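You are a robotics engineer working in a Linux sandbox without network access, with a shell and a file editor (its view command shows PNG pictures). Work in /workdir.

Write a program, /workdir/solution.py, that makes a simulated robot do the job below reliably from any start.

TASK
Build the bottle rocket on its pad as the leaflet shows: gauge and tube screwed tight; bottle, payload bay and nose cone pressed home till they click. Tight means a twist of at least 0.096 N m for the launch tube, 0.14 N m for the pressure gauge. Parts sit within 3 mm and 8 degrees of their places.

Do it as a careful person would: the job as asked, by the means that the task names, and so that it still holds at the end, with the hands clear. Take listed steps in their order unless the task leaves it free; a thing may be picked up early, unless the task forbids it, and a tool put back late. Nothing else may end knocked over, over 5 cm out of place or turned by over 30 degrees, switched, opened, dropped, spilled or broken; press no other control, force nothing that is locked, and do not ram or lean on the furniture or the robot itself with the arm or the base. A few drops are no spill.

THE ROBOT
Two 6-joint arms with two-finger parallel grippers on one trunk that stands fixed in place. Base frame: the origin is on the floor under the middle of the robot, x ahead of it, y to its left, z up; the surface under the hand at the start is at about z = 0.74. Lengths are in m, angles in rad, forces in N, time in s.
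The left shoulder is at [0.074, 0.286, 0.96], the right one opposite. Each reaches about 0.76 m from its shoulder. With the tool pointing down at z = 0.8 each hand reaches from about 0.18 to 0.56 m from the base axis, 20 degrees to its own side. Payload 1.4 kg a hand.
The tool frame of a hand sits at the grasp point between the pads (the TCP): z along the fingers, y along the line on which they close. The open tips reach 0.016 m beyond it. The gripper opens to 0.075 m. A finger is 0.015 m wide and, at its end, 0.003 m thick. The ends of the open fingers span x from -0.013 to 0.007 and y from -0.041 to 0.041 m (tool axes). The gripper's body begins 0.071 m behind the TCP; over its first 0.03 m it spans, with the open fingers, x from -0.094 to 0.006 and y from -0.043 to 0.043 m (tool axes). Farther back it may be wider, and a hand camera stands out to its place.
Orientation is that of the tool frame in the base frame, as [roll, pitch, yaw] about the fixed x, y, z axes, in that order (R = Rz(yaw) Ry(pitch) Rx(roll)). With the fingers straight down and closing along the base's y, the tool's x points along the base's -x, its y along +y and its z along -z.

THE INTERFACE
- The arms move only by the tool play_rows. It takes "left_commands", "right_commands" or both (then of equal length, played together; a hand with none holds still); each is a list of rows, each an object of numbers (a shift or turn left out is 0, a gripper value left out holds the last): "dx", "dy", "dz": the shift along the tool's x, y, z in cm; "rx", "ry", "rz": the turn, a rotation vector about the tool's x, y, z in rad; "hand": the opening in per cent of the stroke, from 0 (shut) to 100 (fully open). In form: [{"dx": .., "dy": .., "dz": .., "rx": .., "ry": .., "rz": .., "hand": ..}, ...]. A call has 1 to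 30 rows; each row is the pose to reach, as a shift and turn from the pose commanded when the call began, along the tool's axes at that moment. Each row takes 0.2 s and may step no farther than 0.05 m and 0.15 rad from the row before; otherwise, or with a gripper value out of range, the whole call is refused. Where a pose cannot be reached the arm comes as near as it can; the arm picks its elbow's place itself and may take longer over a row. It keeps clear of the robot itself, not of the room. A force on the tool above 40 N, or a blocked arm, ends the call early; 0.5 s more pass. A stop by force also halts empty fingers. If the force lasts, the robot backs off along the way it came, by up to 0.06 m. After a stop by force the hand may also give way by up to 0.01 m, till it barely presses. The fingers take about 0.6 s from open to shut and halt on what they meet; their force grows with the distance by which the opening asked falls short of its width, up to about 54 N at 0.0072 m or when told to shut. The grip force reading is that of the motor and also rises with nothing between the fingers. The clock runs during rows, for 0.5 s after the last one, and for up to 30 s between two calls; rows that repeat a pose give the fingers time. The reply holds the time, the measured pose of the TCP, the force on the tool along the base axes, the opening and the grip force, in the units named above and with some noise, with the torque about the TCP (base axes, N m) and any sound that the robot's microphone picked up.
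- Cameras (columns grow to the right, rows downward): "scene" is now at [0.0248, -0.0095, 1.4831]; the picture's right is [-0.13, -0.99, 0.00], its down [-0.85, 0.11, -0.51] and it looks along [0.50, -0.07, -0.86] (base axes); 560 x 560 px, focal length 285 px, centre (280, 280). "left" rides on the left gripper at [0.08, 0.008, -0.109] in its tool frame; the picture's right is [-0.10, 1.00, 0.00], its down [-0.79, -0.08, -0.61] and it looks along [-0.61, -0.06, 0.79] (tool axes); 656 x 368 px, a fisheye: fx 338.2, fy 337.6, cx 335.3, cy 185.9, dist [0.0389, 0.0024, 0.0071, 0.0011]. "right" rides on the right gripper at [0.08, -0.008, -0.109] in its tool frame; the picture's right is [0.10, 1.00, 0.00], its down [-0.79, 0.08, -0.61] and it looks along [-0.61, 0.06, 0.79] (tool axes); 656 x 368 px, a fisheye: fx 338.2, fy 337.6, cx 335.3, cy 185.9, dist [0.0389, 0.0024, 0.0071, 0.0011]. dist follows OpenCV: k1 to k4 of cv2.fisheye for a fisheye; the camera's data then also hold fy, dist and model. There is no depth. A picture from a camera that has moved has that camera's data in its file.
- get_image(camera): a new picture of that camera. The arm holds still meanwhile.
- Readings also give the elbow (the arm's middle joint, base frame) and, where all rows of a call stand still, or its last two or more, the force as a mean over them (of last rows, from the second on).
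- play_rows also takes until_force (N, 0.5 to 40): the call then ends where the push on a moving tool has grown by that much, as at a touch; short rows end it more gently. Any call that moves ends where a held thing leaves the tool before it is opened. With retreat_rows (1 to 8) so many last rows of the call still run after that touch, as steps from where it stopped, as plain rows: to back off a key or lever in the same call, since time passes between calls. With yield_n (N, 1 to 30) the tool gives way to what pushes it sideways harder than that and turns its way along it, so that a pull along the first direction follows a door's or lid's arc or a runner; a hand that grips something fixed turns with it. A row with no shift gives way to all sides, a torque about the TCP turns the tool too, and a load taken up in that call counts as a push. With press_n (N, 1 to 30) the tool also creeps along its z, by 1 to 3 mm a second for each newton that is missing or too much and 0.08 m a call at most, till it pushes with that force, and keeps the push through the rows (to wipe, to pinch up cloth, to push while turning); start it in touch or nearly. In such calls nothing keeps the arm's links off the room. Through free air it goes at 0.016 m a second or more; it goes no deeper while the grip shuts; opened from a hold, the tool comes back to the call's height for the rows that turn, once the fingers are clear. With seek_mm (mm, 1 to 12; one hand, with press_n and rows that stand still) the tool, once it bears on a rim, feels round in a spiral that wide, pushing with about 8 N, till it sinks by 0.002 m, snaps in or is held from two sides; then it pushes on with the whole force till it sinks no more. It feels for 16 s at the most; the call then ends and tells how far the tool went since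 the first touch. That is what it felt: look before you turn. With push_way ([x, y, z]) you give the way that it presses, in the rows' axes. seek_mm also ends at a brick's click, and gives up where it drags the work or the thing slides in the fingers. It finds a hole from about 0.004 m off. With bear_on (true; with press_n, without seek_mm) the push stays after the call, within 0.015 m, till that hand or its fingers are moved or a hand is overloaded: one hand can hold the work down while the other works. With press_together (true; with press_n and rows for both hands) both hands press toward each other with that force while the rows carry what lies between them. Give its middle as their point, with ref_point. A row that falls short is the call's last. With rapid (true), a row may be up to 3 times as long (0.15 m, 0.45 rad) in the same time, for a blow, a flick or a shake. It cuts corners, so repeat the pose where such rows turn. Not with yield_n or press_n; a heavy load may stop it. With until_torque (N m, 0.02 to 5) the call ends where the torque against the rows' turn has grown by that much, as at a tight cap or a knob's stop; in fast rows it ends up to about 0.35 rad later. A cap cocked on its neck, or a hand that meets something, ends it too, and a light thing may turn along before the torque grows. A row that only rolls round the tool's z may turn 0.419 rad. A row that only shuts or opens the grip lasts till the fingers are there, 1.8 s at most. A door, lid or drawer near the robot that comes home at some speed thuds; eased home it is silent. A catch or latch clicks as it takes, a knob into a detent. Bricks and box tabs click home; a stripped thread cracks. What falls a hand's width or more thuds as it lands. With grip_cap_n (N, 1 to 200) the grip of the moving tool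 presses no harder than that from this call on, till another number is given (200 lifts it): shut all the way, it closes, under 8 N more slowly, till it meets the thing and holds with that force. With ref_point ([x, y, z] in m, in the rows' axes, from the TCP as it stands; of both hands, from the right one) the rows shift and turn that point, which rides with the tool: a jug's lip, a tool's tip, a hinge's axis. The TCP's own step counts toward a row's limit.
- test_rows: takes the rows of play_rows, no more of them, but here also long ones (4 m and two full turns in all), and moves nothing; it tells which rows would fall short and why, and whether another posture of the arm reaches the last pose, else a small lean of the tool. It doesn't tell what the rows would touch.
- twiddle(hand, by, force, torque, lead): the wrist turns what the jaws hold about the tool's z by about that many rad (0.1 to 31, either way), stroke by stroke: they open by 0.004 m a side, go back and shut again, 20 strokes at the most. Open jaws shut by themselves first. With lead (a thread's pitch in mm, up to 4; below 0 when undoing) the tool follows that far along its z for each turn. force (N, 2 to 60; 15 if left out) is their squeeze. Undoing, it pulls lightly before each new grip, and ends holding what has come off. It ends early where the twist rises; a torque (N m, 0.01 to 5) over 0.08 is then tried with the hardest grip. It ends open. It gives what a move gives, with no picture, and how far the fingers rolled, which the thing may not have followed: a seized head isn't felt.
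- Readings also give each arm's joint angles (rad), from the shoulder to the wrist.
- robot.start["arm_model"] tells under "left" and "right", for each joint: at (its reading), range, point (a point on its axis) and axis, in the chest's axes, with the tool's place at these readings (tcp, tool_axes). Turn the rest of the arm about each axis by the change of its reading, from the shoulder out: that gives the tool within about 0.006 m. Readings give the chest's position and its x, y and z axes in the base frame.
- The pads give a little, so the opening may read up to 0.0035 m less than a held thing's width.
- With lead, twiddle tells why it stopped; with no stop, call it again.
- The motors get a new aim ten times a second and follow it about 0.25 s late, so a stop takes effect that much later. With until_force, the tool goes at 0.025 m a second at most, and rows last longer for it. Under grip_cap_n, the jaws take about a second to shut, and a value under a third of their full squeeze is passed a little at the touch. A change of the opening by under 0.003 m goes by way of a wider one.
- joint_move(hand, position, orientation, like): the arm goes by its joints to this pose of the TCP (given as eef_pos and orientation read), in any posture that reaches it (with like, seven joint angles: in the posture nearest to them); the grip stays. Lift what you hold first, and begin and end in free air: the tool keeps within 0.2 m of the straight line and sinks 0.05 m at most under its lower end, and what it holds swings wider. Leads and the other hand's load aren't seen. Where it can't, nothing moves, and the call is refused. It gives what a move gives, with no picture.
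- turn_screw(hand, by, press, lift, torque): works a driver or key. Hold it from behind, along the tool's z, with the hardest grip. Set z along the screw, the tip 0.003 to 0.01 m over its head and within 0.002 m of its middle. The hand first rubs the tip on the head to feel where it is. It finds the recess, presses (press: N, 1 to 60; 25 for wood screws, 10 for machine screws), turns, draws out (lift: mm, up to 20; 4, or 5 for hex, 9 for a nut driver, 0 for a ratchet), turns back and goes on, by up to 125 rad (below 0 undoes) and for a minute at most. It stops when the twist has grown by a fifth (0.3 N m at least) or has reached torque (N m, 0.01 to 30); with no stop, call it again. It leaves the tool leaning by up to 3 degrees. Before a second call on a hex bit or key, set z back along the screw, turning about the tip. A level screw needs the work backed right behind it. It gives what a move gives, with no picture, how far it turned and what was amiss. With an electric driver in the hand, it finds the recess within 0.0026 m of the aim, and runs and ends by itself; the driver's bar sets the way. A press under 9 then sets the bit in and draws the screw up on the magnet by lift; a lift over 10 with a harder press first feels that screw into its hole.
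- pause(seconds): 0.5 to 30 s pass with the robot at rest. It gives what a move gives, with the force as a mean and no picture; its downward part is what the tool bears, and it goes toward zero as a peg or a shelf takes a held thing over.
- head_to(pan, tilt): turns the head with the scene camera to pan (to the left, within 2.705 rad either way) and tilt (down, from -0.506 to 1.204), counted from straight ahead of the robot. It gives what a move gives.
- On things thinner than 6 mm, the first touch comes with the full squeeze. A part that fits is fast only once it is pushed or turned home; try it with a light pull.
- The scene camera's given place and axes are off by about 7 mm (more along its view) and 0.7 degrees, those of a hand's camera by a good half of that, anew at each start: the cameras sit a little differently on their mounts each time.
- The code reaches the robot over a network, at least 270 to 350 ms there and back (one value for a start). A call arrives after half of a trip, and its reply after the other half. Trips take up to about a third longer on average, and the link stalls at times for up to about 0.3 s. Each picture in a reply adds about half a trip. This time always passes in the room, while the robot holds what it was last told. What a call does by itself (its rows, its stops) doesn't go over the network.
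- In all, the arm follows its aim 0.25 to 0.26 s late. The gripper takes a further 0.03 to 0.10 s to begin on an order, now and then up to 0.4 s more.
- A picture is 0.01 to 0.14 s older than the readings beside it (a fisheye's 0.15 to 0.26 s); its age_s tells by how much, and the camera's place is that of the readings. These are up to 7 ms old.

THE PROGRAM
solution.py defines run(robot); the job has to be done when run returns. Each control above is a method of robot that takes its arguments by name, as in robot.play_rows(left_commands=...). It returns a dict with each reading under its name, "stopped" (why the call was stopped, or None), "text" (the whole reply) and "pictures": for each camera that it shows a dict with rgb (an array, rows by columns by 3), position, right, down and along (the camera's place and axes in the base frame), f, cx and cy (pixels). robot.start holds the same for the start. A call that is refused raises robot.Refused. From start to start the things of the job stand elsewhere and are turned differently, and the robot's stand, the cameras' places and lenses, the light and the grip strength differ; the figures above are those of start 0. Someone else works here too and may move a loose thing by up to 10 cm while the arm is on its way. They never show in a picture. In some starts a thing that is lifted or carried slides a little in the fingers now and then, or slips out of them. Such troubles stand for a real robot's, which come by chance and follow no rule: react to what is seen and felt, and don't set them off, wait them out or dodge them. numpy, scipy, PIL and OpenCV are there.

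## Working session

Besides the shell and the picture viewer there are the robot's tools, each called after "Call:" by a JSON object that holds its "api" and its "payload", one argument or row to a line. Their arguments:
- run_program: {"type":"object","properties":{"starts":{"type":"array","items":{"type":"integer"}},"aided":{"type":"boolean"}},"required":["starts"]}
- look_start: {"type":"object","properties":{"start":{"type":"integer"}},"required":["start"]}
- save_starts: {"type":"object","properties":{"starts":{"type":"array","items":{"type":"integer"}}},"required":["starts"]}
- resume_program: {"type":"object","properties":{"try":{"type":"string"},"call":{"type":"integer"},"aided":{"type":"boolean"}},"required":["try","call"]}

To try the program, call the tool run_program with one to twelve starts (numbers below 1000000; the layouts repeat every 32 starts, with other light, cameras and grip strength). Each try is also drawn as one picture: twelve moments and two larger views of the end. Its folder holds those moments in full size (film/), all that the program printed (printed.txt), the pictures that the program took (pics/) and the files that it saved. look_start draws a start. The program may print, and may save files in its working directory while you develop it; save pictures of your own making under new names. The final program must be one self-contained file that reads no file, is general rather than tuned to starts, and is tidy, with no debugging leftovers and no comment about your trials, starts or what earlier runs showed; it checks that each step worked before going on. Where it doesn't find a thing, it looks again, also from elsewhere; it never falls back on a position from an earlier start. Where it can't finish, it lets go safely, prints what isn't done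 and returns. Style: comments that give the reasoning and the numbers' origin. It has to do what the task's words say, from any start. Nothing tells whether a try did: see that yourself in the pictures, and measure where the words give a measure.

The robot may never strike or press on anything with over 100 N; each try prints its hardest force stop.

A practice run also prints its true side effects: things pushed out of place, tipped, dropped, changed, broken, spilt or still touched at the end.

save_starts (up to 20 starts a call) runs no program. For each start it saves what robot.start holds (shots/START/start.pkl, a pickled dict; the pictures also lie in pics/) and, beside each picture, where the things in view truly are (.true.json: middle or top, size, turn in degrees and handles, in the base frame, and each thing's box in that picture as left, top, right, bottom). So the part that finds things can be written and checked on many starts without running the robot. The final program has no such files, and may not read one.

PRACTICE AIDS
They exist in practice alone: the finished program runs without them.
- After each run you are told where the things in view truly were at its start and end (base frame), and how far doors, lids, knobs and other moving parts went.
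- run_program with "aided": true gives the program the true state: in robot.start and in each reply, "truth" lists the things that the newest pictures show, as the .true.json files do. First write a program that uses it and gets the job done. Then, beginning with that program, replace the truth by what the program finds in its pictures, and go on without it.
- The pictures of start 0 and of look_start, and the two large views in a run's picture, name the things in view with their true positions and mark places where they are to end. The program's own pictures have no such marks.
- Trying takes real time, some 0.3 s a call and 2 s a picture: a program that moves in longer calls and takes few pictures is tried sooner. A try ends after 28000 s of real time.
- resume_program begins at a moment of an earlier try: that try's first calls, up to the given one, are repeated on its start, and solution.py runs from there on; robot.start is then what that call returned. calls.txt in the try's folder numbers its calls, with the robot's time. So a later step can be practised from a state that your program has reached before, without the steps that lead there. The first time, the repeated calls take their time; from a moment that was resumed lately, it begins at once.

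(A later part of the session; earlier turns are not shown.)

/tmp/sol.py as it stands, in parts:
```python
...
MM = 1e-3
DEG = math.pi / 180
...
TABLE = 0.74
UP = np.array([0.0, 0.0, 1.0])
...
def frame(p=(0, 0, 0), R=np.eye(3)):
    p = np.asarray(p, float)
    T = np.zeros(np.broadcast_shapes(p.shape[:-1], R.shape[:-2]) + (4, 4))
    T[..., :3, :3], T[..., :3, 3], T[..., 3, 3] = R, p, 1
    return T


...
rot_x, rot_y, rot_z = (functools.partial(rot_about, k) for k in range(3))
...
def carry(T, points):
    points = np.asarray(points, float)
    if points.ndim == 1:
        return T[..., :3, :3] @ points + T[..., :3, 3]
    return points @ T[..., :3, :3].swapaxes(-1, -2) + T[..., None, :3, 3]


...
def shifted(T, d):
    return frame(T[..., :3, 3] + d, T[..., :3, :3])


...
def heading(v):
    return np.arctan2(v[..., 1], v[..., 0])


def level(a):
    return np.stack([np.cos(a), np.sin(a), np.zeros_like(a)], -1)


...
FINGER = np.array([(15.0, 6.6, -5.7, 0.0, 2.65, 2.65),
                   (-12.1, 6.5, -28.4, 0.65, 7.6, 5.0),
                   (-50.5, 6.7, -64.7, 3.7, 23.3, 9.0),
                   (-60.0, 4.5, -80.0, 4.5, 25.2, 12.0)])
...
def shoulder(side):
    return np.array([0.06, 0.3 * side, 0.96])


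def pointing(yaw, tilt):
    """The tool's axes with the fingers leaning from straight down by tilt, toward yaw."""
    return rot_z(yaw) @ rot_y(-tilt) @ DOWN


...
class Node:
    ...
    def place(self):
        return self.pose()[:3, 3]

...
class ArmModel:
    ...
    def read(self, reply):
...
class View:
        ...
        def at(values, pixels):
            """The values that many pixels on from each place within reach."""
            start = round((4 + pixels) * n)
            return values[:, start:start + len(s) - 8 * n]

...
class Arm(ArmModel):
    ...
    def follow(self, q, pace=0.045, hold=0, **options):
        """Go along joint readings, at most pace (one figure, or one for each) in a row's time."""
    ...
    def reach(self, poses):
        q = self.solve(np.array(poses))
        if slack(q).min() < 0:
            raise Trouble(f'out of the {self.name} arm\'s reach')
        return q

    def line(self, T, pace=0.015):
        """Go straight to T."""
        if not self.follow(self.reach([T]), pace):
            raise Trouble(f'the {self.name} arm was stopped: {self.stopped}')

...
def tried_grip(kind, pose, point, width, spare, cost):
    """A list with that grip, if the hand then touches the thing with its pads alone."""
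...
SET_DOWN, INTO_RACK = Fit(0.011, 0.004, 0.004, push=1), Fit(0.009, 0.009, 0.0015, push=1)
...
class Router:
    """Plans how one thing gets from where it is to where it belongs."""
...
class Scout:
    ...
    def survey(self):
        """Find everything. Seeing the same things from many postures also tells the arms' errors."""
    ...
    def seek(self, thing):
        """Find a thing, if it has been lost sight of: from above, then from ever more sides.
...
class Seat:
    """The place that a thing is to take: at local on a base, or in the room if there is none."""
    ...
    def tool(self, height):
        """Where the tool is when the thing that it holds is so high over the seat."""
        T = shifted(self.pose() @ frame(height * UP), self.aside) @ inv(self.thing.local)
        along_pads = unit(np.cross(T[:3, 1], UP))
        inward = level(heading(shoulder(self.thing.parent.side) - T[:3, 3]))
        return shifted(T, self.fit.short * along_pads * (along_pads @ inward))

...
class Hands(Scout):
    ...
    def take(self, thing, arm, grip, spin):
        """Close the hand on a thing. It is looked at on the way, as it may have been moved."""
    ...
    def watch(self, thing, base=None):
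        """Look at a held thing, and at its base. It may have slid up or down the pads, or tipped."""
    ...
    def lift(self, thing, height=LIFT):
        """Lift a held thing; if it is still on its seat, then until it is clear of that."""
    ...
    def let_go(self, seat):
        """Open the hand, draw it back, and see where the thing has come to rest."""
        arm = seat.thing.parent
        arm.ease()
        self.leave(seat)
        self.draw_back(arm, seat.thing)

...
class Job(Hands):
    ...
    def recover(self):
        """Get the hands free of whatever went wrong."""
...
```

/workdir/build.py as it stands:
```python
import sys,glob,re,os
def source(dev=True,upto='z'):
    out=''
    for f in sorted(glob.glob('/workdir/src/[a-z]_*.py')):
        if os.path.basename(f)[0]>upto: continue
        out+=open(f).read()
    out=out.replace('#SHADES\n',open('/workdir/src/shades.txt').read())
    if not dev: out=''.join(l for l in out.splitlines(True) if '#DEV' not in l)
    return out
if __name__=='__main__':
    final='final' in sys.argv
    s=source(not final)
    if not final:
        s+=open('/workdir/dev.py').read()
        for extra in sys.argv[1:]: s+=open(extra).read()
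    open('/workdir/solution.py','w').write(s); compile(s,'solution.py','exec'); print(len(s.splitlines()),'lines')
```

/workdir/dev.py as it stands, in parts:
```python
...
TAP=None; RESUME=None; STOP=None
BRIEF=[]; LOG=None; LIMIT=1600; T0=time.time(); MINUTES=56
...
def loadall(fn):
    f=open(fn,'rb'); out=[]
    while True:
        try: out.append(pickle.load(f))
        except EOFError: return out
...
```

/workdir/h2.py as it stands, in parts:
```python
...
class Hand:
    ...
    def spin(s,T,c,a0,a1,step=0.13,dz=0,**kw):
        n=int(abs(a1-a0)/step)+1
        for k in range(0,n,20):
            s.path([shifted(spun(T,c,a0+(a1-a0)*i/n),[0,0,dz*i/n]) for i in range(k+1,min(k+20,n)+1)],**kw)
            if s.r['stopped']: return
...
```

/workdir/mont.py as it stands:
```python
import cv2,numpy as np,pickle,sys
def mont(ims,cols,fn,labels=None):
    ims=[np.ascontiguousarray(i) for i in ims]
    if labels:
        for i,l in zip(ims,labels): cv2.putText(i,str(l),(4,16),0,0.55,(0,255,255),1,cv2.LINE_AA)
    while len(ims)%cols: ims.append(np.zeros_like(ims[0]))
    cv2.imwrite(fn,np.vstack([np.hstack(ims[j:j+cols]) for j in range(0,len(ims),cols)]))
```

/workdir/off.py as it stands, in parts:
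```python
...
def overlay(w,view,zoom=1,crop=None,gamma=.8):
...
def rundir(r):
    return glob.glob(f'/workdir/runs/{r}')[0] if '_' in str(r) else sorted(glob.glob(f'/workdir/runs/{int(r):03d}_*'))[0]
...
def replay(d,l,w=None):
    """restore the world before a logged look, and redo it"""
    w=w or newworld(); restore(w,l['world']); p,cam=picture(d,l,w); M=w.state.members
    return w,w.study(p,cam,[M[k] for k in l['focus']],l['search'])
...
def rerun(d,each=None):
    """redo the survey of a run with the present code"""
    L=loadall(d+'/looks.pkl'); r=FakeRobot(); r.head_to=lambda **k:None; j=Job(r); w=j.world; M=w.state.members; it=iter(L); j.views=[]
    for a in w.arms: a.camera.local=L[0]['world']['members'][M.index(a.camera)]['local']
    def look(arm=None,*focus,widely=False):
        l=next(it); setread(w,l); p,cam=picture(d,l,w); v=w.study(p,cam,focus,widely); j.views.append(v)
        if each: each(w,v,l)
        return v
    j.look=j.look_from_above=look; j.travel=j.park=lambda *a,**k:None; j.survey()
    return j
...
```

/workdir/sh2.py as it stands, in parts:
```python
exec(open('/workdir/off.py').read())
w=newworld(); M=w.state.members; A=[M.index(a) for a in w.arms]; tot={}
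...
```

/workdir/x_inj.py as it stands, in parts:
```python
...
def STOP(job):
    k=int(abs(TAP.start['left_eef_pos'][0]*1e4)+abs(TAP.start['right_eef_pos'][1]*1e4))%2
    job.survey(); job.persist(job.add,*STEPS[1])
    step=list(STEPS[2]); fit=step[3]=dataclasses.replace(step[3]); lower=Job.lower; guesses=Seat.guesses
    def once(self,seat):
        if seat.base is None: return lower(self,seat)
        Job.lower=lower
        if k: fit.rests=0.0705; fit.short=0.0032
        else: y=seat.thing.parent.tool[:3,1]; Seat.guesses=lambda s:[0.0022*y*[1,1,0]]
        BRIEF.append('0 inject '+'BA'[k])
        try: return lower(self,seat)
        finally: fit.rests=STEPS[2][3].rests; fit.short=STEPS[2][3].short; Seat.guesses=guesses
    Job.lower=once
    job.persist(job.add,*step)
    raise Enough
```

```bash
cd /workdir; export OMP_NUM_THREADS=1 OPENBLAS_NUM_THREADS=1; cat > z1.py <<'E'
exec(open('/workdir/off.py').read())
ims=[]
for a in sys.argv[1:]:
    r,ns=a.split(':'); d=rundir(r); L={l['n']:l for l in loadall(d+'/looks.pkl')}
    for n in map(int,ns.split(',')):
        w,v=replay(d,L[n]); f=glob.glob(f'{d}/pics/{n:03d}_*.png')+glob.glob(f'{d}/pics/{n:04d}_*.png')
        im=cv2.imread(f[0]); im=cv2.resize(im[110:260,235:435],(400,300),interpolation=cv2.INTER_CUBIC); cv2.putText(im,f'{r[-3:]}:{n}',(4,16),0,.55,(0,255,0),2); ims.append(im)
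cols=3; ims+=[ims[0]*0]*(-len(ims)%cols)
cv2.imwrite('v/a.png',np.vstack([np.hstack(ims[k:k+cols]) for k in range(0,len(ims),cols)]))
E
ls runs/059_start165/pics | tail -3; grep -n "def rundir" -A3 off.py; for s in 156 161 163; do grep -E "look [lr] \| seal|gap|reconsider" runs/059_start$s/log.txt | tail -6 | cut -c1-120; done
```

```text
244_left.png
246_left.json
246_left.png
39:def rundir(r):
40-    return glob.glob(f'/workdir/runs/{r}')[0] if '_' in str(r) else sorted(glob.glob(f'/workdir/runs/{int(r):03d}_*'))[0]
41-def newworld():
42-    r=FakeRobot(); return World(r.start,functools.partial(Arm,r))
[199] look r | seal 0.65 e[-15.   -0.1   1.7] t1/1
[201]   reconsider seal 233 11 [ 96. 104.  80.  97.   0. 103.  32.  18.   0.   7.   1.   0.  15.] [ 2.  3.  2.  5. 14.  
[201] look r | seal 0.65 e[-14.9   1.7  -0.9] t2/1
[203] look r | seal 0.70 e[-14.9   0.3  -0.2] t2/1
[209] look r | seal 0.76 e[-14.7   1.4  -0.3] t0/0
[211] look r | seal 0.78 e[-14.9   1.2  -0.3] t0/0
[196] look r | seal 0.82 e[ 0.9  8.5 -0.3] t0/0
[205] look r | seal 0.72 e[ 1.   8.5 -0.3] t0/0
[208] gap 31.3
[210]   reconsider seal 187 21 [51. 59. 50. -6. -1. 32. 28.  2.  9.  0. 25.  0. -6.] [ 3.  4.  2.  8.  7.  2.  0.  4.  4
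[210] look r | seal 0.79 e[ 3.7 10.8 -0.8] t2/0
[212] look r | seal -0.23 e[-1.4 10.7 27.6] t2/0
[209] look r | seal 0.77 e[-0.7  2.1 -0.3] t0/0
[212] gap 30.9
[214]   reconsider seal 196 7 [80. 81. 62. 40.  0. 41. 18. 22.  7.  0. 39.  0. 19.] [ 3.  5.  2.  7. 14.  2.  0.  3.  5.
[214] look r | seal 0.72 e[ 0.1  5.7 -0.1] t2/1
[216]   reconsider seal 208 12 [99. 95. 94. 89.  0. 53. 43. 15. 16.  0. 25.  0. 20.] [ 2.  3.  2.  4. 14.  2.  2.  3.  8
[216] look r | seal 0.75 e[-0.3  5.7 -1.7] t2/1
```

```bash
cd /workdir; export OMP_NUM_THREADS=1 OPENBLAS_NUM_THREADS=1; grep -n "def replay" -A14 off.py | head -30; grep -n "def overlay" -A12 off.py | head -20; tail -12 runs/059_start165/calls.txt | cut -c1-160;  tail -5 runs/059_start165/log.txt | cut -c1-160
```

```text
51:def replay(d,l,w=None):
52-    """restore the world before a logged look, and redo it"""
53-    w=w or newworld(); restore(w,l['world']); p,cam=picture(d,l,w); M=w.state.members
54-    return w,w.study(p,cam,[M[k] for k in l['focus']],l['search'])
55-def setread(w,l):
56-    M=w.state.members
57-    for a in w.arms:
58-        e=l['world']['members'][M.index(a)]; T=e['reading']
59-        a.read({f'{a.name}_eef_pos':T[:3,3],f'{a.name}_orientation':Rotation.from_matrix(T[:3,:3]).as_euler('xyz'),f'{a.name}_finger_gap':e['gap'],f'{a.name}_wrist_force':e['force'],f'{a.name}_moment':e['moment']})
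60-    w.head.local=l['world']['members'][M.index(w.head)]['local']
61-def note(*a): pass
62-def rerun(d,each=None):
63-    """redo the survey of a run with the present code"""
64-    L=loadall(d+'/looks.pkl'); r=FakeRobot(); r.head_to=lambda **k:None; j=Job(r); w=j.world; M=w.state.members; it=iter(L); j.views=[]
65-    for a in w.arms: a.camera.local=L[0]['world']['members'][M.index(a.camera)]['local']
24:def overlay(w,view,zoom=1,crop=None,gamma=.8):
25-    im=(255*(np.clip(view.rgb[:,:,::-1],0,255)/255.)**gamma).astype(np.uint8)
26-    o=np.zeros(2)
27-    if crop: o=np.array(crop[:2]); im=im[crop[1]:crop[3],crop[0]:crop[2]]
28-    im=cv2.resize(im,None,fx=zoom,fy=zoom,interpolation=cv2.INTER_CUBIC)
29-    nodes=[t for t in w.things if t.known()]+(view.camera.parent.fingers if view.camera is not w.head_camera else [])
30-    for n,(e,c,s) in view.outlines(nodes,w.bodies(view.camera)).items():
31-        for p,cc in zip(view.project(carry(n.pose(),e[:,:3])),c):
32-            cv2.circle(im,tuple((((p-o+.5)*zoom-.5)*16).astype(int).tolist()),int(6+4*zoom),(255,255,0) if cc[0]!=cc[1] else (255,0,255),-1,cv2.LINE_AA,4)
33-    return im
34-_d=open('/workdir/dev.py').read()
35-exec(_d[_d.index('def snapshot'):_d.index('class Tap')]); exec(_d[_d.index('def loadall'):_d.index('CPU=[0]')])
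36-from PIL import Image
205 316.3 s play_rows
206 317.9 s play_rows
207 318.2 s get_image
208 321.5 s play_rows
209 321.8 s get_image
210 325.5 s play_rows
211 325.8 s get_image
212 327.4 s play_rows
213 328.5 s play_rows
214 329.5 s play_rows
215 331.0 s play_rows
216 332.6 s play_rows
              ~~~~~~~~~~~~~~~~~~~~^^^^^^^^^^^^^^^^^
  File "solution.py", line 2972, in call
    if s.n>LIMIT or time.time()-T0>60*MINUTES: raise Enough
                                               ^^^^^^^^^^^^
<run_path>.Enough
```

```bash
cd /workdir; export OMP_NUM_THREADS=1 OPENBLAS_NUM_THREADS=1; cat > z1.py <<'E'
exec(open('/workdir/off.py').read())
ims=[]
for a in sys.argv[1:]:
    r,ns=a.split(':'); d=rundir(r); L={l['n']:l for l in loadall(d+'/looks.pkl')}
    for n in map(int,ns.split(',')):
        w,v=replay(d,L[n]); im=overlay(w,v,2,(235,110,435,270),gamma=.6); cv2.putText(im,f'{r[-3:]}:{n}',(4,16),0,.55,(0,255,0),2); ims.append(im)
cols=3; ims+=[ims[0]*0]*(-len(ims)%cols)
cv2.imwrite('v/a.png',np.vstack([np.hstack(ims[k:k+cols]) for k in range(0,len(ims),cols)]))
E
python3 z1.py 059_start165:207,209,211 059_start163:209,214,216
```

```text
(no output)
```

View /workdir/v/a.png

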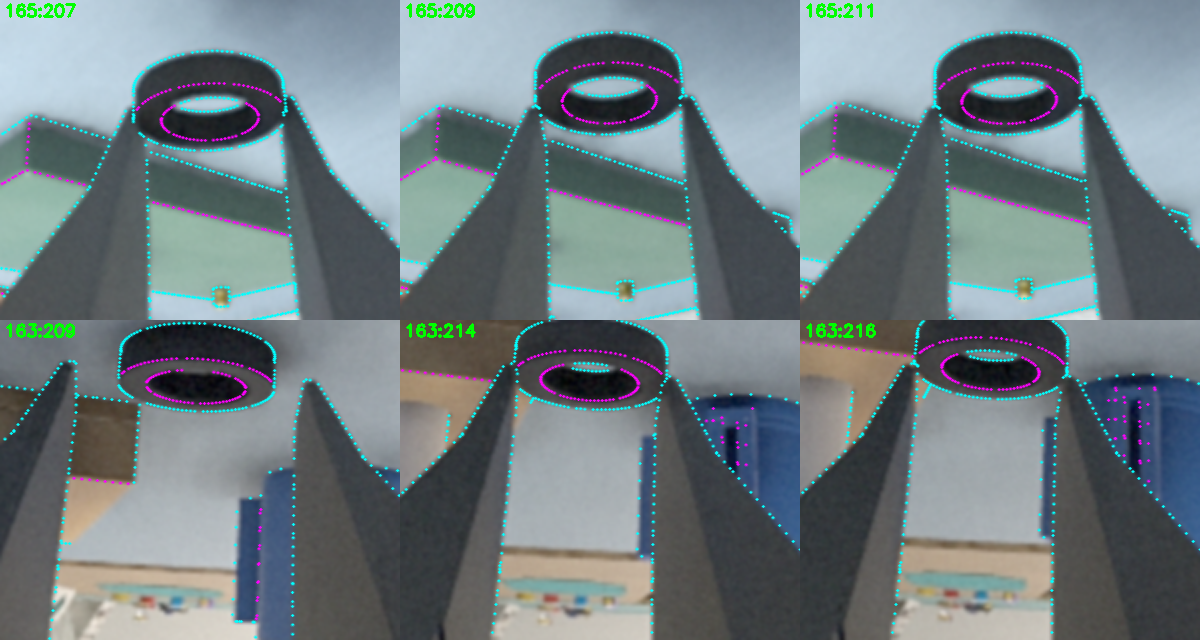

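```bash
cd /workdir; cat > x_grip.py <<'E'
LIMIT=215; MINUTES=11
def STOP(job):
    k=int(abs(TAP.start['left_eef_pos'][0]*1e4)+abs(TAP.start['right_eef_pos'][1]*1e4))
    job.survey(); w=job.world; seal=job.parts['seal']; BRIEF.clear()
    tips=np.array([(x,0,FINGER[0,0]) for x in FINGER[0,1:3]])*MM; point=np.array([0,0,.004])
    for trial in range(12):
        xw=5.6; sq=(1.1,3.2,5.0)[(k+trial)%3]; want=(30,40)[(k//3+trial//3)%2]
        try:
            job.seek(seal); r=Router(w,seal); r.grips=[]; tilts=(20,30,40,50,60)
            for tilt in tilts:
                pose=frame(point,pointing(0,tilt*DEG))@frame(-np.array([xw,0,12])*MM); pose[2,3]+=max(0,.0005-carry(pose,tips)[:,2].min())
                r.grips+=[dataclasses.replace(g,width=(33-sq)*MM,shut=(33-sq)*MM) for g in tried_grip('seal',pose,point,33,16,abs(tilt-want)/3)]
            s=r.source(); c=s.cost+[g.cost for g in r.grips]; i,j=np.unravel_index(c.argmin(),c.shape)
            if c[i,j]==np.inf: BRIEF.append('0 none'); break
            arm,grip=job.arms[i],r.grips[j]; home=seal.pose()
            job.take(seal,arm,grip,s.spin[i,j]); at=lambda:'(%.0f,%.0f)'%tuple(carry(seal.local,seal.shape.centre)[[0,2]]*1e3)
            BRIEF.append(f'{TAP.n} s{sq} t{tilts[j]} {at()}'); place=seal.pose()
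            job.lift(seal); T=arm.tool; inw=level(heading(shoulder(arm.side)-T[:3,3]))
            arm.follow(arm.reach([shifted(T,.025*UP+.02*inw),shifted(T,.005*UP)]*5),0.025,hold=4); job.watch(seal)
            BRIEF[-1]+='>'+at()+'%.1f'%w.scores.get(seal,9)
            seat=Seat(seal,None,frame([*place[:2,3],TABLE],rot_z(heading(seal.pose()[:3,0]))),SET_DOWN)
            arm.line(seat.tool(-0.002),0.008); job.let_go(seat)
        except Trouble as e:
            BRIEF[-1:]=[(BRIEF or [''])[-1]+' !'+str(e)[12:20]]
            with contextlib.suppress(Trouble): job.recover()
    raise Enough
E
python3 build.py x_grip.py
```

```text
3063 lines
```

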